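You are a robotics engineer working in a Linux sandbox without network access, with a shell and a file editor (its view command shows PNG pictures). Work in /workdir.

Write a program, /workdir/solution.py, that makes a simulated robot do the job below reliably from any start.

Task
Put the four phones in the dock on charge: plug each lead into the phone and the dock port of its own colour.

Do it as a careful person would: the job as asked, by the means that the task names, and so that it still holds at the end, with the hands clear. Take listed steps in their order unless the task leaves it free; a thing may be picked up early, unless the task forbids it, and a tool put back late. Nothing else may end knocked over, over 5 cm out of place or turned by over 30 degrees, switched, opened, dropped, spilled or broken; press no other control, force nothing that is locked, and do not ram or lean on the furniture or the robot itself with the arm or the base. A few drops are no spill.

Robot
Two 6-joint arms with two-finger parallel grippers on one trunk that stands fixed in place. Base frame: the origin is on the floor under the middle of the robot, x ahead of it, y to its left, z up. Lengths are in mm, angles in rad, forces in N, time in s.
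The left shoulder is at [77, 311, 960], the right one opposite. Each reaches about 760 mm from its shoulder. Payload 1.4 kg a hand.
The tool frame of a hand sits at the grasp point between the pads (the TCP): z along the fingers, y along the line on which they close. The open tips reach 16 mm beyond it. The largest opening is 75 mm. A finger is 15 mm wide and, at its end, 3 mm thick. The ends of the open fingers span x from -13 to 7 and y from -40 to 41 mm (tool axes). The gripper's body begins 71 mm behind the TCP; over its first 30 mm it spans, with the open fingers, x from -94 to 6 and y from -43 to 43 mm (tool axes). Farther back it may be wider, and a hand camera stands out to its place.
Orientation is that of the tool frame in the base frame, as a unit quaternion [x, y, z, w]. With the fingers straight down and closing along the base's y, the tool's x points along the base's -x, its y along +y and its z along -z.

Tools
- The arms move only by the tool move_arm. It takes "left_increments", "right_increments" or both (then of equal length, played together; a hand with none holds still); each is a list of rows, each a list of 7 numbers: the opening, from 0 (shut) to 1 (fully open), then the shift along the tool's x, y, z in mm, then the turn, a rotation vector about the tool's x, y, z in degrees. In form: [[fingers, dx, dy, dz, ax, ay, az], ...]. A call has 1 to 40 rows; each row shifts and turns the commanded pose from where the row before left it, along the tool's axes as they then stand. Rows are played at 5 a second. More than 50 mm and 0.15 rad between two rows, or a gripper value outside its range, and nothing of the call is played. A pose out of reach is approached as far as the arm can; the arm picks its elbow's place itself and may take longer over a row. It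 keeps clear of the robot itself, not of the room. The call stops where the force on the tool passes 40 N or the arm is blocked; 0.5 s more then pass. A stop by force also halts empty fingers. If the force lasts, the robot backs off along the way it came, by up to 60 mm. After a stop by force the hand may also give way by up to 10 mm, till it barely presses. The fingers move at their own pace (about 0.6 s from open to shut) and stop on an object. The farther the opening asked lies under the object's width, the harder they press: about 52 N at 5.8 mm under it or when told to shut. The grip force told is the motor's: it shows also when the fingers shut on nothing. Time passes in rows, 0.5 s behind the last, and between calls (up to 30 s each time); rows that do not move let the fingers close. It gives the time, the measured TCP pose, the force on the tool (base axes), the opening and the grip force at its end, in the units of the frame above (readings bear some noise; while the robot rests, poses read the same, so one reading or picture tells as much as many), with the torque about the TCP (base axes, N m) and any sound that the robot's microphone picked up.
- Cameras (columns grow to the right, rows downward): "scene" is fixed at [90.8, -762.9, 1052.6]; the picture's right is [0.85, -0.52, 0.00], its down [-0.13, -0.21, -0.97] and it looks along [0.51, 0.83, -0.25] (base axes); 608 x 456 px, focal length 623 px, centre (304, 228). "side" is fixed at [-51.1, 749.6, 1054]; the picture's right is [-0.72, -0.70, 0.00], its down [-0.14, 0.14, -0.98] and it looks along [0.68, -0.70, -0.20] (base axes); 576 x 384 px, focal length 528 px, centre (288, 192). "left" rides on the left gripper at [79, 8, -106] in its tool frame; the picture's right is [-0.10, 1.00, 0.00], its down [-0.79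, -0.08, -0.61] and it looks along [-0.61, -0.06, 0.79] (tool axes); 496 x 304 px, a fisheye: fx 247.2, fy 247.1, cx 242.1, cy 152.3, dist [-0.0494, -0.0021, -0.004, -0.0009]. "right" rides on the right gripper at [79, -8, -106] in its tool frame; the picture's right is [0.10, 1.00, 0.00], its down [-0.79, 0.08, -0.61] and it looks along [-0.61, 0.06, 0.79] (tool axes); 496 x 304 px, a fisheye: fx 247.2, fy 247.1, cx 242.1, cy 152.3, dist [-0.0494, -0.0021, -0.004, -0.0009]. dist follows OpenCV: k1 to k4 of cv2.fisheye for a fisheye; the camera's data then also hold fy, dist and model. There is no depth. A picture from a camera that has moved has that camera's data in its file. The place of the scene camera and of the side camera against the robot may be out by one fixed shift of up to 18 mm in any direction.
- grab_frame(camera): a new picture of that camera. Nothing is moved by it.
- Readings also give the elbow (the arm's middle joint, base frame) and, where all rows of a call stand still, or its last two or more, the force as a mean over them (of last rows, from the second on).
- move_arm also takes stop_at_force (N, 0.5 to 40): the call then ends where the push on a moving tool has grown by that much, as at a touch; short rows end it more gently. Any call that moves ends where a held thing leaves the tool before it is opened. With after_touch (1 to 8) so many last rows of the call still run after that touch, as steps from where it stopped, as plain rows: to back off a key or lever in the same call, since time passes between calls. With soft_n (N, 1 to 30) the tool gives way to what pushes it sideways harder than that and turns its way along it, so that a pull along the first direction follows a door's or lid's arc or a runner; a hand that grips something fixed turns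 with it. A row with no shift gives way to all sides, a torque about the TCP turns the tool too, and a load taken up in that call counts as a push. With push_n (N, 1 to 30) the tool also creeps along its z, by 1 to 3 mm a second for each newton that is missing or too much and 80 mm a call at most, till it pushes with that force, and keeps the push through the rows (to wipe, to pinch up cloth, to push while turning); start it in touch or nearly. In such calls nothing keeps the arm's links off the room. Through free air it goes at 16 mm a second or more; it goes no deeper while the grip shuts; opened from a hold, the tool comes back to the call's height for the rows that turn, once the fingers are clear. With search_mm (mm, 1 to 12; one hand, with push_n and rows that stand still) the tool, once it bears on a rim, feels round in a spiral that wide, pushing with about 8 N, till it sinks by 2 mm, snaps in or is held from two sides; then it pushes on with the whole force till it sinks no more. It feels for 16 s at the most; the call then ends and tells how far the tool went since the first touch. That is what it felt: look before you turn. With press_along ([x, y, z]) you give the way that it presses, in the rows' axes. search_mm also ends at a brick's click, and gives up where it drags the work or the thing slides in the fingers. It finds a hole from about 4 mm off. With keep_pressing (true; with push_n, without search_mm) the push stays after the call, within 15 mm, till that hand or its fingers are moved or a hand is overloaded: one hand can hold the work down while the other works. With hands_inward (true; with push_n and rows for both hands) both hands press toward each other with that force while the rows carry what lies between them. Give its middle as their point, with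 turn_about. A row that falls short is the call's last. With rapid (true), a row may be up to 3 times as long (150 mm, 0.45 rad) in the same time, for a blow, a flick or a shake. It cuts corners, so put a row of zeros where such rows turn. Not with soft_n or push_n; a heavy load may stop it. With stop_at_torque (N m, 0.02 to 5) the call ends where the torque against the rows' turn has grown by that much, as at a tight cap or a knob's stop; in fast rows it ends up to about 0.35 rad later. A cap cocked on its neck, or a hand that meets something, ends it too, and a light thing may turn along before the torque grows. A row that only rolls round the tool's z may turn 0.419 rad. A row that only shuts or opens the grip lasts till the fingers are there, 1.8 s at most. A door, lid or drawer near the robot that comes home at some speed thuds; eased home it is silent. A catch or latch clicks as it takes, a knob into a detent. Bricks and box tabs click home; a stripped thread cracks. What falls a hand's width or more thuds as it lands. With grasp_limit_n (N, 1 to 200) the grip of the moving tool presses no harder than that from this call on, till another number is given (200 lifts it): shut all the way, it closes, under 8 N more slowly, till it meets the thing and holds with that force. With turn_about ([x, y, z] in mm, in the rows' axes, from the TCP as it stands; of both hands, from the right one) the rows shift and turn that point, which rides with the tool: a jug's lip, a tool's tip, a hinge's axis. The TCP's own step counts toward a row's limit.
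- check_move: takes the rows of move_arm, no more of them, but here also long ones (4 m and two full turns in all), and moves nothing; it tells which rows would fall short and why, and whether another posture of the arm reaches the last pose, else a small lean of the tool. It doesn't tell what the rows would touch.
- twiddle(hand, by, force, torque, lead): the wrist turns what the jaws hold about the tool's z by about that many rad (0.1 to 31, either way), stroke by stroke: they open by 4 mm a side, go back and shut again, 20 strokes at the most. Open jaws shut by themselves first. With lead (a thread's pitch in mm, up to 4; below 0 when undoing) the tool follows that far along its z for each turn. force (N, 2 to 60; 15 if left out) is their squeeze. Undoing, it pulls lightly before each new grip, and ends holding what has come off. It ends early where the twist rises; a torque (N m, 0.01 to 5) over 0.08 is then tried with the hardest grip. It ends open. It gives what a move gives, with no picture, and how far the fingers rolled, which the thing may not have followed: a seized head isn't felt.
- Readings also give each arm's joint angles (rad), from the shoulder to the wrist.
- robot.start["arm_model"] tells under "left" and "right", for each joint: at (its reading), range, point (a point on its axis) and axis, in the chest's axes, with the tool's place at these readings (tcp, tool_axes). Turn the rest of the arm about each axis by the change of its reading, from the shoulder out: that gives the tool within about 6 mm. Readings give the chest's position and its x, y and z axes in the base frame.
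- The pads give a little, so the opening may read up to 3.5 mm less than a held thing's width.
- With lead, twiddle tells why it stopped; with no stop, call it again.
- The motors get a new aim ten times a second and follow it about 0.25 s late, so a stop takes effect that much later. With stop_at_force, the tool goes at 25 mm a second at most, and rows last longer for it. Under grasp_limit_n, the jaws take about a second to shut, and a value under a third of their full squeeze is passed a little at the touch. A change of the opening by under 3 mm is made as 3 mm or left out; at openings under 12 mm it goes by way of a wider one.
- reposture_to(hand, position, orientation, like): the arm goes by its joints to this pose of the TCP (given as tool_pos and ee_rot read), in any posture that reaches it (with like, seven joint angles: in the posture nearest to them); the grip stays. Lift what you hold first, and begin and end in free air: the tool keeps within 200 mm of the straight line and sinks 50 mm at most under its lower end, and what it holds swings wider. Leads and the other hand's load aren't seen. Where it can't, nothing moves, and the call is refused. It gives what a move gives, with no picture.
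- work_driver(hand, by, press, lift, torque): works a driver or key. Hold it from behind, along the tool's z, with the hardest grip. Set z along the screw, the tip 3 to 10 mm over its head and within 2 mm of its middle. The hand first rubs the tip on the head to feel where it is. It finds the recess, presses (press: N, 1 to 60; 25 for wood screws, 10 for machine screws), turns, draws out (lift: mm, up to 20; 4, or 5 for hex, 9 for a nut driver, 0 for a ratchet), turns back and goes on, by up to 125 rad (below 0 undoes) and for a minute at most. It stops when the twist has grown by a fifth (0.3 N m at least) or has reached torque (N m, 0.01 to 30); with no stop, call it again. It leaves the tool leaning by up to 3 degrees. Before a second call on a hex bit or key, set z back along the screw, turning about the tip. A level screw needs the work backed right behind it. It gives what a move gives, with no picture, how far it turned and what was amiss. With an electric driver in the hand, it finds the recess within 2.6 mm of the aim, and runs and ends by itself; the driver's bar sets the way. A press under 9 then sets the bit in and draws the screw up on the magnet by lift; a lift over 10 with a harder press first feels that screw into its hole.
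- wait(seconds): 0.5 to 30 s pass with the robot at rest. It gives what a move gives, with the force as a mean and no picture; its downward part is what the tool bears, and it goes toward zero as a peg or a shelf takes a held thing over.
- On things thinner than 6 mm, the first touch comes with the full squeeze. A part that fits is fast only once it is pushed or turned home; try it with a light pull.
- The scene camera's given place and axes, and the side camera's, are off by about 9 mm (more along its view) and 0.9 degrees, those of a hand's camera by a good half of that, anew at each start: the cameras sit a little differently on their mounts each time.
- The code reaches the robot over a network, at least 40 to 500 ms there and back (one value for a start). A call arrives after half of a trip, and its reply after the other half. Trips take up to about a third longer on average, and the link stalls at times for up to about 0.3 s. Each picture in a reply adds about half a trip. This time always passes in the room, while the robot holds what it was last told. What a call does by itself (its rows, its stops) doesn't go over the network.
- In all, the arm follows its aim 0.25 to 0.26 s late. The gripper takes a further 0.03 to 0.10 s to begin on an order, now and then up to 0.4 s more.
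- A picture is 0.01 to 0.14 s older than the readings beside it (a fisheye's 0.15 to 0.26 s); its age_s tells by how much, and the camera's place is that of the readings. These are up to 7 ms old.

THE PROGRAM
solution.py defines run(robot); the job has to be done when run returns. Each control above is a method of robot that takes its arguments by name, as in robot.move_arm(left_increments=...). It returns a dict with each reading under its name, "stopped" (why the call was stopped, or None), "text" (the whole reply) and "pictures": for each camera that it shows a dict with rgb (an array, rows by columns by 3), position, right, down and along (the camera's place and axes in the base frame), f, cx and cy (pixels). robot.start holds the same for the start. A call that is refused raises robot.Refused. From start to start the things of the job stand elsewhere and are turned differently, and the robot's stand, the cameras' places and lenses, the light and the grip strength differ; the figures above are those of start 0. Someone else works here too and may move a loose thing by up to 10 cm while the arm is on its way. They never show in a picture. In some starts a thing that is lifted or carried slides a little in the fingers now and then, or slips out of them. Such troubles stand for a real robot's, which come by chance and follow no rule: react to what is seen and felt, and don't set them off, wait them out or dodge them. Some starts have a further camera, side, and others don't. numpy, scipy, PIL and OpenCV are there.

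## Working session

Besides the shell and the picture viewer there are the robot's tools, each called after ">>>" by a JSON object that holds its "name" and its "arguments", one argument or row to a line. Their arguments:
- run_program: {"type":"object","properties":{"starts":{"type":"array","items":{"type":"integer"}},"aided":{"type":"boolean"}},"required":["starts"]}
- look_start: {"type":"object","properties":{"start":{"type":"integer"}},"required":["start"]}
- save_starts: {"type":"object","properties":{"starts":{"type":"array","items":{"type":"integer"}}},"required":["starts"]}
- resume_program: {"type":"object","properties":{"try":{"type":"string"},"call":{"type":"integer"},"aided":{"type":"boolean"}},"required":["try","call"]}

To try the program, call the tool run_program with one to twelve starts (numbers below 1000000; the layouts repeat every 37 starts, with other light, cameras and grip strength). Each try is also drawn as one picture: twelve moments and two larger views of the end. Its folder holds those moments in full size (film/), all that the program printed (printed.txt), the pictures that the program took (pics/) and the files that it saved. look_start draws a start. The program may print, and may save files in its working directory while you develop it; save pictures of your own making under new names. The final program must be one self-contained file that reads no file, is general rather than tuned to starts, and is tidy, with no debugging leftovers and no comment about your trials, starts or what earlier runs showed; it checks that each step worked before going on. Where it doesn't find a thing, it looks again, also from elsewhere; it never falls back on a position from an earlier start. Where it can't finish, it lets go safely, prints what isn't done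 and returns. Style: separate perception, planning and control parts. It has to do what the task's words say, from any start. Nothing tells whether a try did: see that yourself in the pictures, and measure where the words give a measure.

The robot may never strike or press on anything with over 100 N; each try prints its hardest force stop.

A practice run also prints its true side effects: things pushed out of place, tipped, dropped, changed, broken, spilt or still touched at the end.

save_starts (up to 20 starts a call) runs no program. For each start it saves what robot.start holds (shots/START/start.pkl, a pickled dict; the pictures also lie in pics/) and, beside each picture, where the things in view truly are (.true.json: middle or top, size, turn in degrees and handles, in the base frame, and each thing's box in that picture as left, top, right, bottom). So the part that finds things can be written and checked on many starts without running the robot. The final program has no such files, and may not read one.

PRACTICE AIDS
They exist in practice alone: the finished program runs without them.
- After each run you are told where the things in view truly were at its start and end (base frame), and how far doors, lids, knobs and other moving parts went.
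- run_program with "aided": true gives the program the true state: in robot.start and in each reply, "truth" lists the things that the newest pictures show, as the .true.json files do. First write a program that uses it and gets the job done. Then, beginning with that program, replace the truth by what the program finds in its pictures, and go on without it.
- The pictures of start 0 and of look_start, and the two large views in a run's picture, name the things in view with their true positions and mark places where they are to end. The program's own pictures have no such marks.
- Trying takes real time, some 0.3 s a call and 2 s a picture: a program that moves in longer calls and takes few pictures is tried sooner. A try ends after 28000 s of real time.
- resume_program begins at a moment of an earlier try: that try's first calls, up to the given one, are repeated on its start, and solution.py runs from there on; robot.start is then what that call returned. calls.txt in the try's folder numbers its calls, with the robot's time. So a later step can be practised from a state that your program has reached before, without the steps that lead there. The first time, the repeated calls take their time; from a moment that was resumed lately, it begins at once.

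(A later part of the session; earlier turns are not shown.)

View /workdir/v/a364.png

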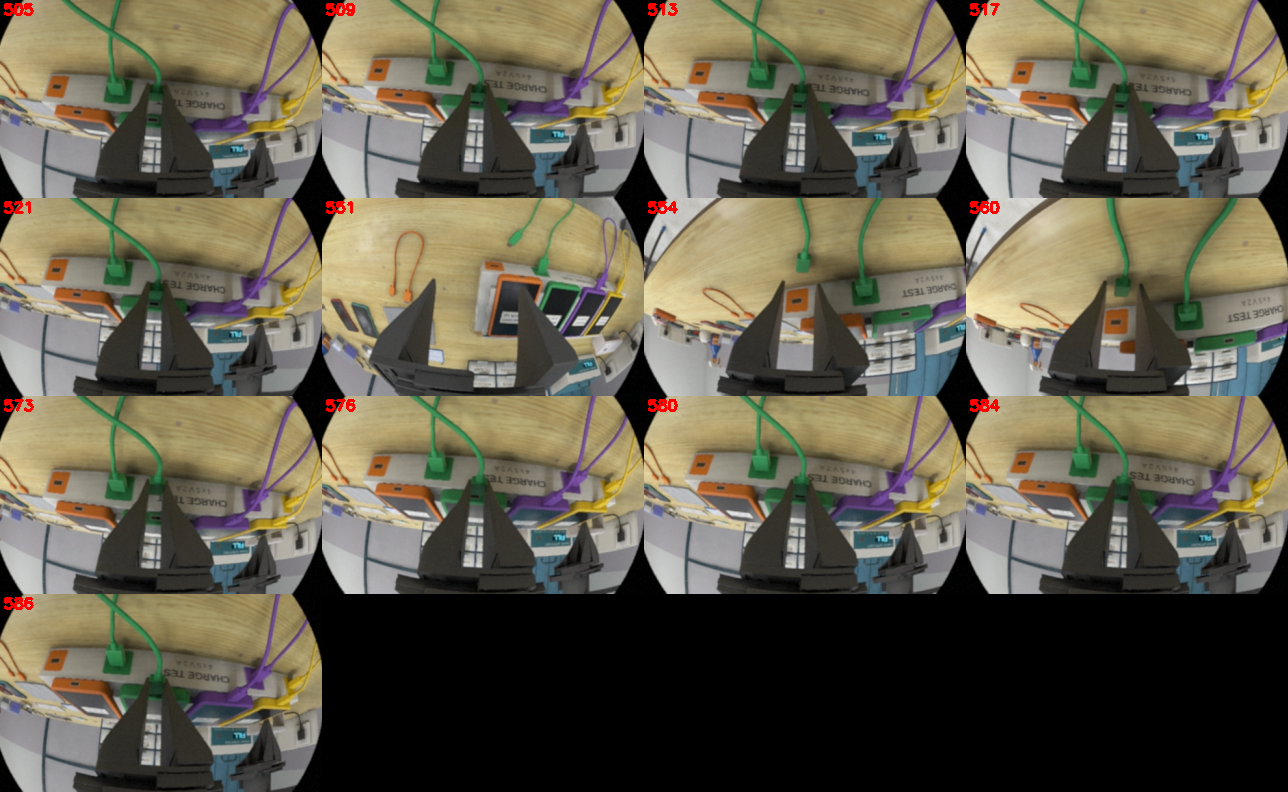

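View /workdir/v/a366.png

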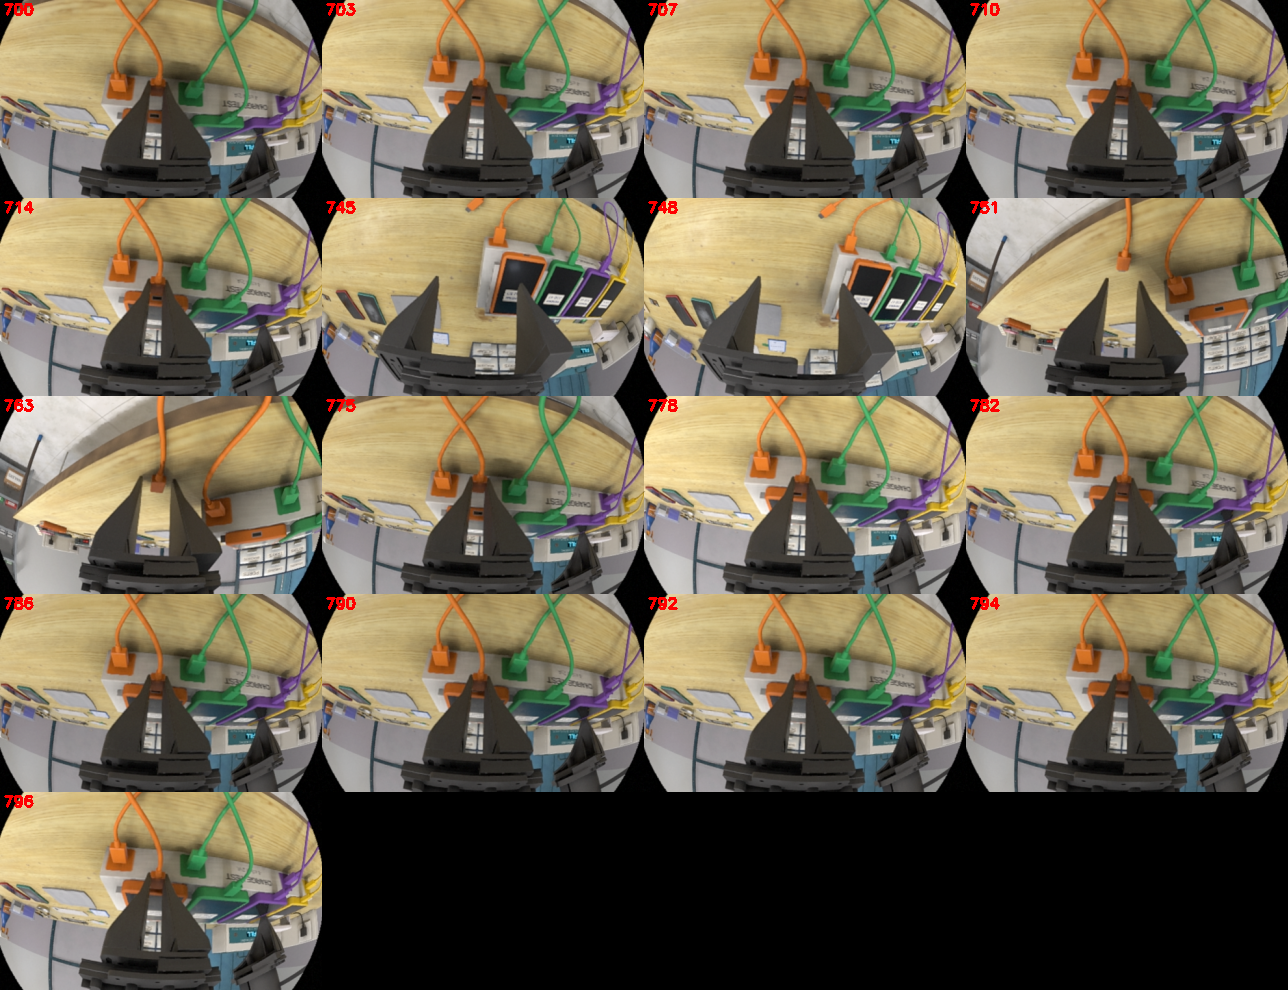

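View /workdir/v/a369.png

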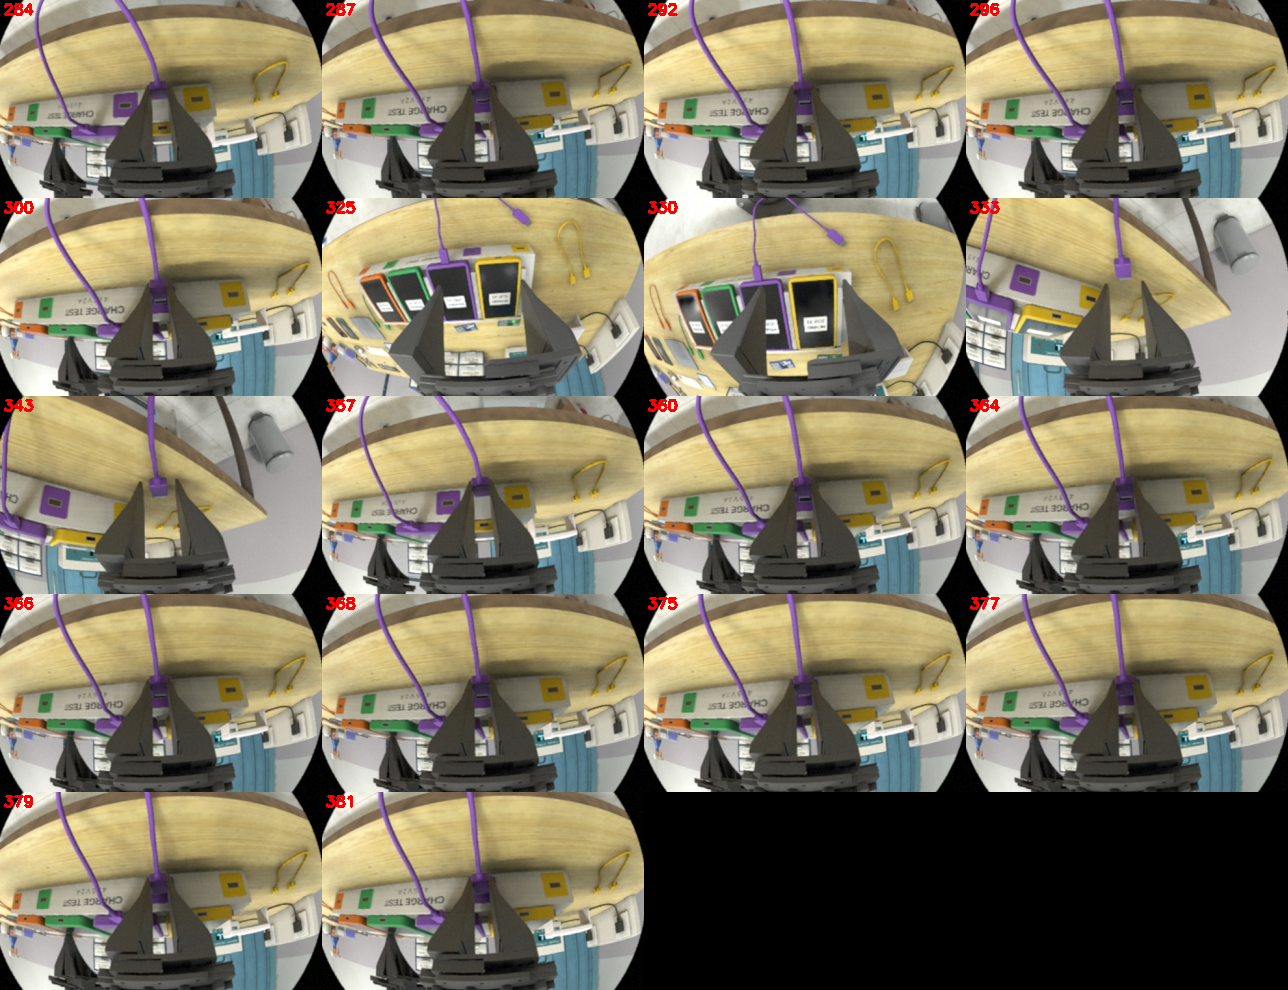

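>>> {"name": "run_program", "arguments": {
  "starts": [373,374,375,376,377,378,379,380,381,382,383,384]
}}

```text
start 373: the program ran to its end; ended at 975 s after 720 calls; force stops 1, the hardest at 46 N; side effects: none; picture: runs/096_start373/film.png
truly, at the start (base frame, mm): yellow lead middle [345.0, 436.0, 722.0]; wide yellow plug middle [424.0, 474.0, 724.0], turned -78.0 degrees; slim yellow plug middle [433.0, 433.0, 724.0], turned -78.0 degrees; purple lead middle [410.0, 351.0, 722.0]; wide purple plug middle [494.0, 377.0, 724.0], turned -86.0 degrees; slim purple plug middle [497.0, 336.0, 724.0], turned -86.0 degrees; green lead middle [414.0, -127.0, 722.0]; wide green plug middle [497.0, -98.0, 724.0], turned -85.0 degrees; slim green plug middle [502.0, -140.0, 724.0], turned -85.0 degrees; orange lead middle [282.0, -249.0, 722.0]; wide orange plug middle [346.0, -189.0, 724.0], turned -61.0 degrees; slim orange plug middle [367.0, -226.0, 724.0], turned -61.0 degrees; yellow phone middle [447.0, 245.0, 771.0], turned -93.0 degrees; orange phone middle [435.0, -1.0, 771.0], turned -93.0 degrees; purple phone middle [443.0, 163.0, 771.0], turned -93.0 degrees; green phone middle [439.0, 81.0, 771.0], turned -93.0 degrees
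truly, at the end (base frame, mm): yellow lead middle [284.0, 268.0, 738.0]; wide yellow plug middle [367.0, 290.0, 742.0], turned -93.0 degrees; slim yellow plug middle [365.0, 248.0, 771.0], turned -92.0 degrees; purple lead middle [281.0, 186.0, 737.0]; wide purple plug middle [363.0, 208.0, 742.0], turned -93.0 degrees; slim purple plug middle [361.0, 167.0, 771.0], turned -93.0 degrees; green lead middle [280.0, 50.0, 744.0]; wide green plug middle [356.0, 44.0, 742.0], turned -93.0 degrees; slim green plug middle [358.0, 85.0, 771.0], turned -92.0 degrees; orange lead middle [274.0, -18.0, 741.0]; wide orange plug middle [352.0, -38.0, 742.0], turned -93.0 degrees; slim orange plug middle [354.0, 2.0, 771.0], turned -93.0 degrees; curing lamp key middle [595.0, 390.0, 784.0], slid to -0.0 (shut 0.0, open 2.0); yellow phone middle [447.0, 245.0, 771.0], turned -93.0 degrees; ultraviolet curing lamp middle [595.0, 430.0, 752.0], turned -90.0 degrees; green circuit board middle [575.0, 280.0, 721.0], turned 85.0 degrees
truly, parts that move: curing lamp key slides from 0 (shut) to 2 (open) mm: -0 at the start, -0 to -0 on the way, -0 at the end
Setback: the right arm stopped short (stopped in row 2 (right hand): the force on the tool passed its limit at 46 N (the readings are from after the stop); the commanded pose is now the measured one).

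start 374: the program ran to its end; ended at 2080 s after 1489 calls; force stops 2, the hardest at 40 N; side effects: none; picture: runs/096_start374/film.png
truly, at the start (base frame, mm): yellow lead middle [379.0, 282.0, 722.0]; wide yellow plug middle [443.0, 342.0, 724.0], turned -60.0 degrees; slim yellow plug middle [464.0, 306.0, 724.0], turned -60.0 degrees; purple lead middle [459.0, 269.0, 725.0]; wide purple plug middle [543.0, 298.0, 724.0], turned -87.0 degrees; slim purple plug middle [545.0, 256.0, 724.0], turned -87.0 degrees; green lead middle [395.0, -234.0, 722.0]; wide green plug middle [479.0, -210.0, 724.0], turned -87.0 degrees; slim green plug middle [481.0, -252.0, 724.0], turned -87.0 degrees; orange lead middle [334.0, -331.0, 722.0]; wide orange plug middle [414.0, -293.0, 724.0], turned -79.0 degrees; slim orange plug middle [422.0, -334.0, 724.0], turned -79.0 degrees; orange phone middle [437.0, -104.0, 771.0], turned -99.0 degrees; green phone middle [450.0, -23.0, 771.0], turned -99.0 degrees; charging dock middle [459.0, 17.0, 748.0], turned -99.0 degrees; purple phone middle [462.0, 58.0, 771.0], turned -99.0 degrees
truly, at the end (base frame, mm): yellow lead middle [318.0, 172.0, 735.0]; wide yellow plug middle [400.0, 189.0, 742.0], turned -97.0 degrees; slim yellow plug middle [395.0, 149.0, 771.0], turned -97.0 degrees; purple lead middle [309.0, 96.0, 731.0]; wide purple plug middle [390.0, 108.0, 742.0], turned -97.0 degrees; slim purple plug middle [384.0, 67.0, 771.0], turned -97.0 degrees; green lead middle [294.0, -38.0, 738.0]; wide green plug middle [369.0, -55.0, 742.0], turned -98.0 degrees; slim green plug middle [373.0, -15.0, 771.0], turned -96.0 degrees; orange lead middle [284.0, -105.0, 736.0]; wide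 orange plug middle [359.0, -136.0, 742.0], turned -98.0 degrees; slim orange plug middle [361.0, -95.0, 771.0], turned -98.0 degrees; yellow phone middle [477.0, 139.0, 771.0], turned -97.0 degrees; curing lamp key middle [645.0, 290.0, 784.0], slid to -0.0 (shut 0.0, open 2.0); ultraviolet curing lamp middle [645.0, 330.0, 752.0], turned -90.0 degrees; orange phone middle [443.0, -106.0, 771.0], turned -98.0 degrees
truly, parts that move: curing lamp key slides from 0 (shut) to 2 (open) mm: -0 at the start, -0 to -0 on the way, -0 at the end
Setback: the plug has tipped in the fingers.
Setback: the wide plug measured 17.5 mm between the fingers.
Setback: the wide plug measured 17.5 mm between the fingers.
Setback: the wide plug measured 17.5 mm between the fingers.
Setback: the wide plug measured 17.5 mm between the fingers.
Setback: the wide plug measured 17.8 mm between the fingers.
Setback: the wide plug measured 17.8 mm between the fingers.
Setback: the plug is not between the fingers.
Setback: the plug is on edge in the fingers.
Setback: the slim plug measured 14.6 mm between the fingers.
Setback: the right arm stopped short (stopped in row 1 (right hand): the force on the tool passed its limit at 40 N (the readings are from after the stop); the commanded pose is now the measured one).
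Setback: the slim plug measured 14.6 mm between the fingers.

start 375: the program ran to its end; ended at 965 s after 640 calls; force stops 0; side effects: none; picture: runs/096_start375/film.png
truly, at the start (base frame, mm): yellow lead middle [327.0, 364.0, 722.0]; wide yellow plug middle [392.0, 424.0, 724.0], turned -61.0 degrees; slim yellow plug middle [413.0, 387.0, 724.0], turned -61.0 degrees; purple lead middle [479.0, 288.0, 722.0]; wide purple plug middle [565.0, 308.0, 724.0], turned -91.0 degrees; slim purple plug middle [564.0, 266.0, 724.0], turned -91.0 degrees; green lead middle [543.0, -187.0, 723.0]; wide green plug middle [622.0, -152.0, 724.0], turned -77.0 degrees; slim green plug middle [632.0, -193.0, 724.0], turned -77.0 degrees; orange lead middle [464.0, -200.0, 722.0]; wide orange plug middle [550.0, -178.0, 724.0], turned -90.0 degrees; slim orange plug middle [550.0, -220.0, 724.0], turned -89.0 degrees; yellow phone middle [490.0, 177.0, 771.0], turned -91.0 degrees; purple phone middle [487.0, 95.0, 771.0], turned -91.0 degrees; green phone middle [485.0, 13.0, 771.0], turned -91.0 degrees; charging dock middle [490.0, 54.0, 748.0], turned -91.0 degrees
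truly, at the end (base frame, mm): yellow lead middle [328.0, 195.0, 737.0]; wide yellow plug middle [409.0, 220.0, 742.0], turned -91.0 degrees; slim yellow plug middle [408.0, 179.0, 771.0], turned -91.0 degrees; purple lead middle [326.0, 114.0, 735.0]; wide purple plug middle [407.0, 138.0, 742.0], turned -91.0 degrees; slim purple plug middle [406.0, 97.0, 771.0], turned -91.0 degrees; green lead middle [325.0, -8.0, 740.0]; wide green plug middle [403.0, -26.0, 742.0], turned -92.0 degrees; slim green plug middle [404.0, 14.0, 771.0], turned -91.0 degrees; orange lead middle [323.0, -91.0, 741.0]; wide orange plug middle [401.0, -108.0, 742.0], turned -92.0 degrees; slim orange plug middle [402.0, -68.0, 771.0], turned -91.0 degrees; yellow phone middle [490.0, 177.0, 771.0], turned -91.0 degrees; curing lamp key middle [645.0, 340.0, 784.0], slid to -0.0 (shut 0.0, open 2.0); ultraviolet curing lamp middle [645.0, 380.0, 752.0], turned -90.0 degrees; orange phone middle [484.0, -70.0, 771.0], turned -91.0 degrees
truly, parts that move: curing lamp key slides from 0 (shut) to 2 (open) mm: -0 at the start, -0 to -0 on the way, -0 at the end; new phone battery pull tab turns from -9 (shut) to 180 (open) degrees: -9 at the start, -9 to -9 on the way, -9 at the end

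start 376: the program ran to its end; ended at 867 s after 573 calls; force stops 0; side effects: none; picture: runs/096_start376/film.png
truly, at the start (base frame, mm): yellow lead middle [341.0, 428.0, 722.0]; wide yellow plug middle [429.0, 422.0, 724.0], turned -108.0 degrees; slim yellow plug middle [416.0, 382.0, 724.0], turned -108.0 degrees; purple lead middle [307.0, 339.0, 722.0]; wide purple plug middle [395.0, 330.0, 724.0], turned -110.0 degrees; slim purple plug middle [381.0, 290.0, 724.0], turned -110.0 degrees; green lead middle [326.0, -182.0, 722.0]; wide green plug middle [412.0, -164.0, 724.0], turned -92.0 degrees; slim green plug middle [411.0, -206.0, 724.0], turned -92.0 degrees; orange lead middle [448.0, -219.0, 722.0]; wide orange plug middle [511.0, -152.0, 724.0], turned -74.0 degrees; slim orange plug middle [523.0, -192.0, 724.0], turned -74.0 degrees; yellow phone middle [437.0, 193.0, 771.0], turned -89.0 degrees; purple phone middle [439.0, 111.0, 771.0], turned -89.0 degrees; charging dock middle [443.0, 70.0, 748.0], turned -89.0 degrees; green phone middle [440.0, 29.0, 771.0], turned -89.0 degrees
truly, at the end (base frame, mm): yellow lead middle [275.0, 204.0, 736.0]; wide yellow plug middle [355.0, 232.0, 742.0], turned -89.0 degrees; slim yellow plug middle [356.0, 191.0, 771.0], turned -89.0 degrees; purple lead middle [277.0, 122.0, 735.0]; wide purple plug middle [356.0, 150.0, 742.0], turned -89.0 degrees; slim purple plug middle [357.0, 109.0, 771.0], turned -89.0 degrees; green lead middle [281.0, 3.0, 741.0]; wide green plug middle [359.0, -14.0, 742.0], turned -89.0 degrees; slim green plug middle [359.0, 26.0, 771.0], turned -89.0 degrees; orange lead middle [282.0, -87.0, 745.0]; wide orange plug middle [361.0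, -96.0, 742.0], turned -89.0 degrees; slim orange plug middle [360.0, -56.0, 771.0], turned -89.0 degrees; yellow phone middle [438.0, 192.0, 771.0], turned -89.0 degrees; curing lamp key middle [595.0, 340.0, 784.0], slid to -0.0 (shut 0.0, open 2.0); ultraviolet curing lamp middle [595.0, 380.0, 752.0], turned -90.0 degrees; microfibre cloth middle [596.0, -277.0, 723.0], its own corners [[665.0, -344.0, 723.0], [661.0, -214.0, 725.0], [531.0, -213.0, 723.0], [535.0, -342.0, 723.0]], 100% lying open
truly, parts that move: curing lamp key slides from 0 (shut) to 2 (open) mm: -0 at the start, -0 to -0 on the way, -0 at the end

start 377: the program ran to its end; ended at 745 s after 572 calls; force stops 0; side effects: none; picture: runs/096_start377/film.png
truly, at the start (base frame, mm): yellow lead middle [501.0, 459.0, 722.0]; wide yellow plug middle [589.0, 453.0, 724.0], turned -108.0 degrees; slim yellow plug middle [577.0, 413.0, 724.0], turned -108.0 degrees; purple lead middle [427.0, 392.0, 722.0]; wide purple plug middle [514.0, 382.0, 724.0], turned -110.0 degrees; slim purple plug middle [500.0, 342.0, 724.0], turned -110.0 degrees; green lead middle [675.0, -98.0, 722.0]; wide green plug middle [761.0, -78.0, 724.0], turned -91.0 degrees; slim green plug middle [761.0, -120.0, 724.0], turned -91.0 degrees; orange lead middle [455.0, -267.0, 722.0]; wide orange plug middle [522.0, -210.0, 724.0], turned -63.0 degrees; slim orange plug middle [541.0, -247.0, 724.0], turned -63.0 degrees
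truly, at the end (base frame, mm): yellow lead middle [399.0, 248.0, 735.0]; wide yellow plug middle [478.0, 279.0, 742.0], turned -87.0 degrees; slim yellow plug middle [480.0, 238.0, 771.0], turned -87.0 degrees; purple lead middle [404.0, 166.0, 733.0]; wide purple plug middle [482.0, 197.0, 742.0], turned -87.0 degrees; slim purple plug middle [484.0, 157.0, 771.0], turned -87.0 degrees; green lead middle [675.0, -98.0, 722.0]; wide green plug middle [761.0, -78.0, 724.0], turned -91.0 degrees; slim green plug middle [761.0, -120.0, 724.0], turned -91.0 degrees; orange lead middle [416.0, -32.0, 740.0]; wide orange plug middle [495.0, -49.0, 742.0], turned -87.0 degrees; slim orange plug middle [493.0, -7.0, 771.0], turned -87.0 degrees; yellow phone middle [563.0, 242.0, 771.0], turned -87.0 degrees; curing lamp key middle [745.0, 390.0, 784.0], slid to -0.0 (shut 0.0, open 2.0); ultraviolet curing lamp middle [745.0, 430.0, 752.0], turned -90.0 degrees; microfibre cloth middle [746.0, -227.0, 723.0], its own corners [[815.0, -294.0, 723.0], [811.0, -164.0, 725.0], [681.0, -163.0, 723.0], [685.0, -292.0, 723.0]], 100% lying open
truly, parts that move: curing lamp key slides from 0 (shut) to 2 (open) mm: -0 at the start, -0 to -0 on the way, -0 at the end
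Setback: the cord lies too near the dock.
Not done: the wide plug of the green lead is not in its port.
Not done: the slim plug of the green lead is not in its port.

start 378: the program ran to its end; ended at 894 s after 601 calls; force stops 0; side effects: none; picture: runs/096_start378/film.png
truly, at the start (base frame, mm): yellow lead middle [391.0, 366.0, 722.0]; wide yellow plug middle [469.0, 405.0, 724.0], turned -77.0 degrees; slim yellow plug middle [479.0, 365.0, 724.0], turned -78.0 degrees; purple lead middle [465.0, 314.0, 722.0]; wide purple plug middle [553.0, 307.0, 724.0], turned -108.0 degrees; slim purple plug middle [540.0, 267.0, 724.0], turned -108.0 degrees; green lead middle [541.0, -241.0, 726.0]; wide green plug middle [614.0, -191.0, 724.0], turned -70.0 degrees; slim green plug middle [629.0, -231.0, 724.0], turned -70.0 degrees; orange lead middle [461.0, -240.0, 722.0]; wide orange plug middle [546.0, -264.0, 724.0], turned -119.0 degrees; slim orange plug middle [526.0, -301.0, 724.0], turned -119.0 degrees; purple phone middle [486.0, 63.0, 771.0], turned -95.0 degrees; yellow phone middle [494.0, 144.0, 771.0], turned -95.0 degrees; green phone middle [479.0, -19.0, 771.0], turned -95.0 degrees; charging dock middle [486.0, 21.0, 748.0], turned -95.0 degrees
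truly, at the end (base frame, mm): yellow lead middle [333.0, 173.0, 737.0]; wide yellow plug middle [416.0, 193.0, 742.0], turned -95.0 degrees; slim yellow plug middle [412.0, 152.0, 771.0], turned -95.0 degrees; purple lead middle [326.0, 92.0, 736.0]; wide purple plug middle [409.0, 111.0, 742.0], turned -95.0 degrees; slim purple plug middle [405.0, 71.0, 771.0], turned -95.0 degrees; green lead middle [317.0, -34.0, 742.0]; wide green plug middle [393.0, -53.0, 742.0], turned -95.0 degrees; slim green plug middle [397.0, -13.0, 771.0], turned -95.0 degrees; orange lead middle [310.0, -109.0, 739.0]; wide orange plug middle [386.0, -134.0, 742.0], turned -95.0 degrees; slim orange plug middle [390.0, -94.0, 771.0], turned -95.0 degrees; curing lamp key middle [645.0, 290.0, 784.0], slid to -0.0 (shut 0.0, open 2.0); ultraviolet curing lamp middle [645.0, 330.0, 752.0], turned -90.0 degrees; yellow phone middle [494.0, 144.0, 771.0], turned -95.0 degrees; orange phone middle [472.0, -101.0, 771.0], turned -95.0 degrees
truly, parts that move: curing lamp key slides from 0 (shut) to 2 (open) mm: -0 at the start, -0 to -0 on the way, -0 at the end

start 379: the program ran to its end; ended at 1048 s after 743 calls; force stops 0; side effects: none; picture: runs/096_start379/film.png
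truly, at the start (base frame, mm): yellow lead middle [468.0, 382.0, 722.0]; wide yellow plug middle [544.0, 425.0, 724.0], turned -74.0 degrees; slim yellow plug middle [556.0, 385.0, 724.0], turned -74.0 degrees; purple lead middle [388.0, 310.0, 722.0]; wide purple plug middle [476.0, 307.0, 724.0], turned -106.0 degrees; slim purple plug middle [465.0, 267.0, 724.0], turned -106.0 degrees; green lead middle [461.0, -181.0, 722.0]; wide green plug middle [548.0, -166.0, 724.0], turned -94.0 degrees; slim green plug middle [545.0, -208.0, 724.0], turned -94.0 degrees; orange lead middle [360.0, -283.0, 722.0]; wide orange plug middle [441.0, -247.0, 724.0], turned -80.0 degrees; slim orange plug middle [449.0, -288.0, 724.0], turned -80.0 degrees; orange phone middle [512.0, -78.0, 771.0], turned -90.0 degrees; green phone middle [512.0, 4.0, 771.0], turned -90.0 degrees; charging dock middle [516.0, 45.0, 748.0], turned -90.0 degrees; purple phone middle [513.0, 86.0, 771.0], turned -90.0 degrees
truly, at the end (base frame, mm): yellow lead middle [350.0, 184.0, 739.0]; wide yellow plug middle [432.0, 210.0, 742.0], turned -90.0 degrees; slim yellow plug middle [432.0, 169.0, 771.0], turned -90.0 degrees; purple lead middle [350.0, 103.0, 739.0]; wide purple plug middle [431.0, 128.0, 742.0], turned -90.0 degrees; slim purple plug middle [431.0, 88.0, 771.0], turned -90.0 degrees; green lead middle [356.0, -38.0, 746.0]; wide green plug middle [430.0, -35.0, 742.0], turned -94.0 degrees; slim green plug middle [431.0, 4.0, 771.0], turned -90.0 degrees; orange lead middle [351.0, -102.0, 742.0]; wide orange plug middle [430.0, -118.0, 742.0], turned -90.0 degrees; slim orange plug middle [430.0, -78.0, 771.0], turned -90.0 degrees; curing lamp key middle [645.0,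 340.0, 784.0], slid to -0.0 (shut 0.0, open 2.0); ultraviolet curing lamp middle [645.0, 380.0, 752.0], turned -90.0 degrees; yellow phone middle [514.0, 169.0, 771.0], turned -90.0 degrees; microfibre cloth middle [646.0, -277.0, 723.0], its own corners [[715.0, -344.0, 723.0], [711.0, -214.0, 725.0], [581.0, -213.0, 723.0], [585.0, -342.0, 723.0]], 100% lying open
truly, parts that move: curing lamp key slides from 0 (shut) to 2 (open) mm: -0 at the start, -0 to -0 on the way, -0 at the end
Setback: the slim plug measured 14.4 mm between the fingers.
Setback: the slim plug measured 14.4 mm between the fingers.

start 380: the program ran to its end; ended at 1036 s after 737 calls; force stops 0; side effects: none; picture: runs/096_start380/film.png
truly, at the start (base frame, mm): yellow lead middle [439.0, 392.0, 722.0]; wide yellow plug middle [527.0, 392.0, 724.0], turned -104.0 degrees; slim yellow plug middle [517.0, 351.0, 724.0], turned -104.0 degrees; purple lead middle [445.0, 279.0, 722.0]; wide purple plug middle [531.0, 293.0, 724.0], turned -94.0 degrees; slim purple plug middle [529.0, 251.0, 724.0], turned -94.0 degrees; green lead middle [424.0, -238.0, 722.0]; wide green plug middle [509.0, -215.0, 724.0], turned -88.0 degrees; slim green plug middle [511.0, -257.0, 724.0], turned -88.0 degrees; orange lead middle [457.0, -323.0, 722.0]; wide orange plug middle [542.0, -300.0, 724.0], turned -89.0 degrees; slim orange plug middle [543.0, -342.0, 724.0], turned -89.0 degrees; orange phone middle [501.0, -126.0, 771.0], turned -88.0 degrees; green phone middle [498.0, -44.0, 771.0], turned -88.0 degrees; purple phone middle [496.0, 38.0, 771.0], turned -88.0 degrees; charging dock middle [500.0, -3.0, 748.0], turned -88.0 degrees
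truly, at the end (base frame, mm): yellow lead middle [330.0, 129.0, 736.0]; wide yellow plug middle [410.0, 158.0, 742.0], turned -88.0 degrees; slim yellow plug middle [411.0, 117.0, 771.0], turned -88.0 degrees; purple lead middle [332.0, 49.0, 736.0]; wide purple plug middle [412.0, 77.0, 742.0], turned -88.0 degrees; slim purple plug middle [413.0, 36.0, 771.0], turned -88.0 degrees; green lead middle [340.0, -86.0, 744.0]; wide green plug middle [418.0, -88.0, 742.0], turned -89.0 degrees; slim green plug middle [416.0, -48.0, 771.0], turned -88.0 degrees; orange lead middle [342.0, -153.0, 741.0]; wide orange plug middle [420.0, -169.0, 742.0], turned -89.0 degrees; slim orange plug middle [419.0, -128.0, 771.0], turned -88.0 degrees; orange phone middle [501.0, -125.0, 771.0], turned -88.0 degrees; yellow phone middle [494.0, 120.0, 771.0], turned -88.0 degrees; curing lamp key middle [645.0, 290.0, 784.0], slid to -0.0 (shut 0.0, open 2.0); ultraviolet curing lamp middle [645.0, 330.0, 752.0], turned -90.0 degrees
truly, parts that move: curing lamp key slides from 0 (shut) to 2 (open) mm: -0 at the start, -0 to -0 on the way, -0 at the end
Setback: the plug has tipped in the fingers.

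start 381: the program ran to its end; ended at 1264 s after 769 calls; force stops 0; side effects: none; picture: runs/096_start381/film.png
truly, at the start (base frame, mm): yellow lead middle [355.0, 371.0, 722.0]; wide yellow plug middle [443.0, 375.0, 724.0], turned -101.0 degrees; slim yellow plug middle [435.0, 333.0, 724.0], turned -101.0 degrees; purple lead middle [360.0, 288.0, 722.0]; wide purple plug middle [448.0, 296.0, 724.0], turned -99.0 degrees; slim purple plug middle [442.0, 255.0, 724.0], turned -99.0 degrees; green lead middle [376.0, -296.0, 723.0]; wide green plug middle [442.0, -233.0, 724.0], turned -60.0 degrees; slim green plug middle [452.0, -264.0, 725.0], turned -48.0 degrees; orange lead middle [442.0, -337.0, 724.0]; wide orange plug middle [530.0, -329.0, 724.0], turned -98.0 degrees; slim orange plug middle [523.0, -371.0, 724.0], turned -99.0 degrees; orange phone middle [505.0, -117.0, 771.0], turned -82.0 degrees; green phone middle [494.0, -36.0, 771.0], turned -82.0 degrees; yellow phone middle [470.0, 127.0, 771.0], turned -82.0 degrees; purple phone middle [482.0, 45.0, 771.0], turned -82.0 degrees
truly, at the end (base frame, mm): yellow lead middle [308.0, 117.0, 733.0]; wide yellow plug middle [383.0, 155.0, 742.0], turned -82.0 degrees; slim yellow plug middle [389.0, 115.0, 771.0], turned -82.0 degrees; purple lead middle [320.0, 38.0, 734.0]; wide purple plug middle [395.0, 74.0, 742.0], turned -82.0 degrees; slim purple plug middle [401.0, 35.0, 771.0], turned -82.0 degrees; green lead middle [358.0, -110.0, 756.0]; wide green plug middle [418.0, -87.0, 742.0], turned -86.0 degrees; slim green plug middle [413.0, -49.0, 771.0], turned -80.0 degrees; orange lead middle [347.0, -157.0, 742.0]; wide orange plug middle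 [431.0, -169.0, 742.0], turned 98.0 degrees; slim orange plug middle [425.0, -129.0, 771.0], turned -82.0 degrees; orange phone middle [506.0, -117.0, 771.0], turned -82.0 degrees; microfibre cloth middle [646.0, -327.0, 723.0], its own corners [[715.0, -394.0, 723.0], [711.0, -264.0, 725.0], [581.0, -263.0, 723.0], [585.0, -392.0, 723.0]], 100% lying open; yellow phone middle [471.0, 127.0, 771.0], turned -82.0 degrees; ultraviolet curing lamp middle [645.0, 330.0, 752.0], turned -90.0 degrees
truly, parts that move: curing lamp key slides from 0 (shut) to 2 (open) mm: -0 at the start, -0 to -0 on the way, -0 at the end; new phone battery pull tab turns from -9 (shut) to 180 (open) degrees: -9 at the start, -9 to -9 on the way, -9 at the end

start 382: the program ran to its end; ended at 953 s after 605 calls; force stops 0; side effects: none; picture: runs/096_start382/film.png
truly, at the start (base frame, mm): yellow lead middle [420.0, 440.0, 722.0]; wide yellow plug middle [506.0, 459.0, 724.0], turned -91.0 degrees; slim yellow plug middle [505.0, 417.0, 724.0], turned -91.0 degrees; purple lead middle [389.0, 297.0, 722.0]; wide purple plug middle [477.0, 309.0, 724.0], turned -96.0 degrees; slim purple plug middle [472.0, 267.0, 724.0], turned -96.0 degrees; green lead middle [438.0, -190.0, 722.0]; wide green plug middle [525.0, -174.0, 724.0], turned -93.0 degrees; slim green plug middle [523.0, -216.0, 724.0], turned -93.0 degrees; orange lead middle [404.0, -342.0, 722.0]; wide orange plug middle [480.0, -298.0, 724.0], turned -74.0 degrees; slim orange plug middle [492.0, -338.0, 724.0], turned -74.0 degrees; yellow phone middle [489.0, 178.0, 771.0], turned -89.0 degrees; purple phone middle [490.0, 96.0, 771.0], turned -89.0 degrees; charging dock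 middle [495.0, 56.0, 748.0], turned -89.0 degrees; green phone middle [492.0, 14.0, 771.0], turned -89.0 degrees
truly, at the end (base frame, mm): yellow lead middle [326.0, 190.0, 736.0]; wide yellow plug middle [406.0, 218.0, 742.0], turned -89.0 degrees; slim yellow plug middle [407.0, 177.0, 771.0], turned -89.0 degrees; purple lead middle [328.0, 108.0, 736.0]; wide purple plug middle [408.0, 136.0, 742.0], turned -89.0 degrees; slim purple plug middle [408.0, 96.0, 771.0], turned -89.0 degrees; green lead middle [333.0, -15.0, 741.0]; wide green plug middle [411.0, -28.0, 742.0], turned -89.0 degrees; slim green plug middle [410.0, 11.0, 771.0], turned -89.0 degrees; orange lead middle [334.0, -94.0, 742.0]; wide orange plug middle [413.0, -110.0, 742.0], turned -89.0 degrees; slim orange plug middle [412.0, -70.0, 771.0], turned -89.0 degrees; yellow phone middle [489.0, 178.0, 771.0], turned -89.0 degrees; curing lamp key middle [645.0, 340.0, 784.0], slid to -0.0 (shut 0.0, open 2.0); ultraviolet curing lamp middle [645.0, 380.0, 752.0], turned -90.0 degrees; microfibre cloth middle [646.0, -277.0, 723.0], its own corners [[715.0, -344.0, 723.0], [711.0, -214.0, 725.0], [581.0, -213.0, 723.0], [585.0, -342.0, 723.0]], 100% lying open
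truly, parts that move: curing lamp key slides from 0 (shut) to 2 (open) mm: -0 at the start, -0 to -0 on the way, -0 at the end

start 383: the program ran to its end; ended at 907 s after 644 calls; force stops 0; side effects: none; picture: runs/096_start383/film.png
truly, at the start (base frame, mm): yellow lead middle [453.0, 425.0, 722.0]; wide yellow plug middle [510.0, 492.0, 724.0], turned -54.0 degrees; slim yellow plug middle [535.0, 458.0, 724.0], turned -54.0 degrees; purple lead middle [411.0, 358.0, 722.0]; wide purple plug middle [497.0, 377.0, 724.0], turned -90.0 degrees; slim purple plug middle [496.0, 335.0, 724.0], turned -92.0 degrees; green lead middle [343.0, -140.0, 722.0]; wide green plug middle [429.0, -122.0, 724.0], turned -92.0 degrees; slim green plug middle [428.0, -164.0, 724.0], turned -92.0 degrees; orange lead middle [546.0, -125.0, 722.0]; wide orange plug middle [624.0, -84.0, 724.0], turned -76.0 degrees; slim orange plug middle [634.0, -125.0, 724.0], turned -76.0 degrees; teal phone middle [665.0, -390.0, 724.0], turned 86.0 degrees; red phone middle [665.0, -500.0, 724.0], turned 98.0 degrees
truly, at the end (base frame, mm): yellow lead middle [337.0, 260.0, 738.0]; wide yellow plug middle [421.0, 281.0, 742.0], turned -94.0 degrees; slim yellow plug middle [418.0, 239.0, 771.0], turned -94.0 degrees; purple lead middle [332.0, 179.0, 737.0]; wide purple plug middle [415.0, 199.0, 742.0], turned -94.0 degrees; slim purple plug middle [412.0, 158.0, 771.0], turned -94.0 degrees; green lead middle [327.0, 58.0, 741.0]; wide green plug middle [404.0, 35.0, 742.0], turned -94.0 degrees; slim green plug middle [407.0, 75.0, 771.0], turned -94.0 degrees; orange lead middle [322.0, -28.0, 741.0]; wide orange plug middle [398.0, -47.0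, 742.0], turned -94.0 degrees; slim orange plug middle [401.0, -7.0, 771.0], turned -94.0 degrees; curing lamp key middle [645.0, 390.0, 784.0], slid to -0.0 (shut 0.0, open 2.0); ultraviolet curing lamp middle [645.0, 430.0, 752.0], turned -90.0 degrees; yellow phone middle [500.0, 234.0, 771.0], turned -94.0 degrees; green circuit board middle [625.0, 280.0, 721.0], turned 85.0 degrees
truly, parts that move: curing lamp key slides from 0 (shut) to 2 (open) mm: -0 at the start, -0 to -0 on the way, -0 at the end

start 384: the program ran to its end; ended at 1348 s after 904 calls; force stops 0; side effects: none; picture: runs/096_start384/film.png
truly, at the start (base frame, mm): yellow lead middle [356.0, 498.0, 722.0]; wide yellow plug middle [418.0, 560.0, 724.0], turned -59.0 degrees; slim yellow plug middle [440.0, 524.0, 724.0], turned -59.0 degrees; purple lead middle [415.0, 446.0, 722.0]; wide purple plug middle [499.0, 473.0, 724.0], turned -86.0 degrees; slim purple plug middle [502.0, 431.0, 724.0], turned -86.0 degrees; green lead middle [463.0, -69.0, 722.0]; wide green plug middle [545.0, -31.0, 724.0], turned -86.0 degrees; slim green plug middle [548.0, -73.0, 724.0], turned -86.0 degrees; orange lead middle [350.0, -202.0, 722.0]; wide orange plug middle [418.0, -146.0, 724.0], turned -64.0 degrees; slim orange plug middle [437.0, -183.0, 724.0], turned -64.0 degrees; teal phone middle [615.0, -340.0, 724.0], turned 86.0 degrees; red phone middle [615.0, -450.0, 724.0], turned 98.0 degrees; ultraviolet curing lamp plug middle [590.0, 708.0, 805.0], turned 0.0 degrees; microfibre cloth middle [596.0, -177.0, 723.0], its own corners [[665.0, -244.0, 723.0], [661.0, -114.0, 725.0], [531.0, -113.0, 723.0], [535.0, -242.0, 723.0]], 100% lying open
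truly, at the end (base frame, mm): yellow lead middle [287.0, 313.0, 739.0]; wide yellow plug middle [369.0, 336.0, 742.0], turned -92.0 degrees; slim yellow plug middle [368.0, 295.0, 771.0], turned -92.0 degrees; purple lead middle [285.0, 231.0, 738.0]; wide purple plug middle [367.0, 255.0, 742.0], turned -92.0 degrees; slim purple plug middle [366.0, 214.0, 771.0], turned -92.0 degrees; green lead middle [284.0, 109.0, 741.0]; wide green plug middle [362.0, 90.0, 742.0], turned -92.0 degrees; slim green plug middle [364.0, 131.0, 771.0], turned -92.0 degrees; orange lead middle [282.0, 27.0, 741.0]; wide orange plug middle [360.0, 8.0, 742.0], turned -92.0 degrees; slim orange plug middle [361.0, 49.0, 771.0], turned -92.0 degrees; curing lamp key middle [595.0, 440.0, 784.0], slid to -0.0 (shut 0.0, open 2.0); yellow phone middle [451.0, 292.0, 771.0], turned -92.0 degrees; ultraviolet curing lamp middle [595.0, 480.0, 752.0], turned -90.0 degrees; green circuit board middle [575.0, 330.0, 721.0], turned 85.0 degrees
truly, parts that move: curing lamp key slides from 0 (shut) to 2 (open) mm: -0 at the start, -0 to -0 on the way, -0 at the end; new phone battery pull tab turns from -9 (shut) to 180 (open) degrees: -9 at the start, -9 to -9 on the way, -9 at the end
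```

```bash
cd /workdir; cat dev/seat.py; head -c 900 dev/ends/095.txt; echo; ls dev/ends dev; grep -n "turned 9[0-9]\.\|turned 8[0-9]\." dev/ends/*.txt | grep -o "^[^:]*:[0-9]*:\|[a-z]* [a-z]* plug middle [^;]*turned [89][0-9][^;]*" | head -20
```

```text
"""seat.py FILE: lines 'start: 16 numbers (x y of wide,slim for yellow,purple,green,orange) | yellow phone x y'"""
import sys,numpy as np
from scipy.optimize import least_squares
Y=[164,123,82,41,-82,-41,-164,-123]; X=[-13,-11.5]*4
for l in open(sys.argv[1]):
    if not l.strip(): continue
    n,r=l.split(':'); a,b=r.split('|'); P=np.array(a.split(),float).reshape(8,2); ph=np.array(b.split(),float)
    def loc(v,Q):
        c,s=np.cos(v[2]),np.sin(v[2]); return (Q-v[:2])@np.array([[c,-s],[s,c]])
    f=least_squares(lambda v:(loc(v,P)-np.c_[X,Y]).ravel(),[*P.mean(0),0],loss='soft_l1',f_scale=0.5)
    R=loc(f.x,P)-np.c_[X,Y]
    print(n,'out',(-R[:,0]).round(1),'aside max',np.abs(R[:,1]).max().round(1),'phone x',loc(f.x,ph[None])[0].round(1))
361: 365 271 365 230 366 189 366 148 368 25 367 66 368 -57 368 -17 | 448 231
362: 371 219 369 178 367 138 365 97 359 -27 361 13 355 -109 357 -67 | 451 174
363: 386 227 389 187 391 145 393 105 400 -19 398 22 404 -100 402 -60 | 471 191
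364: 468 281 470 240 471 199 472 158 476 35 475 76 478 -47 477 -7 | 552 242
365: 419 225 423 184 427 143 431 103 444 -20 440 21 452 -102 448 -61 | 505 192
366: 486 170 486 130 489 88 489 48 494 -76 493 -36 496 -158 494 -118 | 569 132
367: 531 181 525 141 519 100 513 60 494 -63 501 -22 482 -144 488 -104 | 606 128
368: 384 275 382 234 380 193 378 152 371 29 373 70 366 -53 369 -13 | 465 229
369: 386 239 387 199 387 157 387 117 388 -7 388 33 389 -89 389 -48 | 469 199
370: 493 170 491 130 488 88 485 48 478 -76 480 -36 473 -158 476 -118 | 573 124
371: 451 250 453 208 455 168 456 127 462 4 460 44 465 -78 464 -37 | 536 212
372: 415 125 420 85 424 44 427 4 440 -120 4
dev:
__pycache__
build.sh
core.py
core_old.py
crop.py
dbg.py
docks.pkl
e1.py
e2.py
e3.py
e4.py
e5.py
ed.py
ed_tmp.py
edge.py
ends
ev.pkl
ev.py
evshow.py
exp1.py
exp_push.py
fit.py
full.sh
h1.py
harness.py
hcmp.py
hev.py
hn.py
hopt.py
hset.pkl
hset.py
hset_pics.pkl
hsh.py
hues.pkl
hues.py
kin.py
ks.py
lay.py
lay.sh
lay2.py
lay3.py
lay4.py
log.sh
lr.py
map.py
mkset.py
mont.py
off.py
old_core.py
old_perception1.py
p1.py
p2.py
ph.py
pin.py
probe2.py
ps.py
pushstat.py
q1.py
q2.py
q_grip.py
r1.py
r2.py
r3.py
r4.py
r5.py
r6.py
r7.py
r8.py
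r9.py
rail.py
rail2.py
rail3.py
raw.py
res.sh
res_raw.sh
runs_near.py
s.sh
seat.py
set.pkl
sheet.py
shots.py
show.sh
stub_fault.py
stub_lay.py
stub_main.py
stub_ready.py
sum.sh
summ.py
t1.py
t10.py
t11.py
t12.py
t13.py
t14.py
t15.py
t16.py
t17.py
t18.py
t19.py
t2.py
t3.py
t4.py
t5.py
t6.py
t7.py
t8.py
t9.py
top.py
tr.py
truths.pkl
u1.py
u10.py
u11.py
u2.pkl
u2.py
u3.py
u4.py
u5.py
u6.py
u7.py
u8.py
u9.py
vis.py
w1.py
w2.py
w3.py
w4.py
w6.py
w7.py
w8.py
w9.py
x1.py
x15.py
x16.py
x17.py
x18.py
x19.py
x2.py
x3.py
x4.py
xlib.py
y1.py
y2.pkl
y2.py
y3.py
y4.py
y5.py
z1.py
z2.py
z3.py
z4.py
z5.py
z6.py
z7.py

dev/ends:
082.txt
084.txt
088.txt
092.txt
095.txt
```

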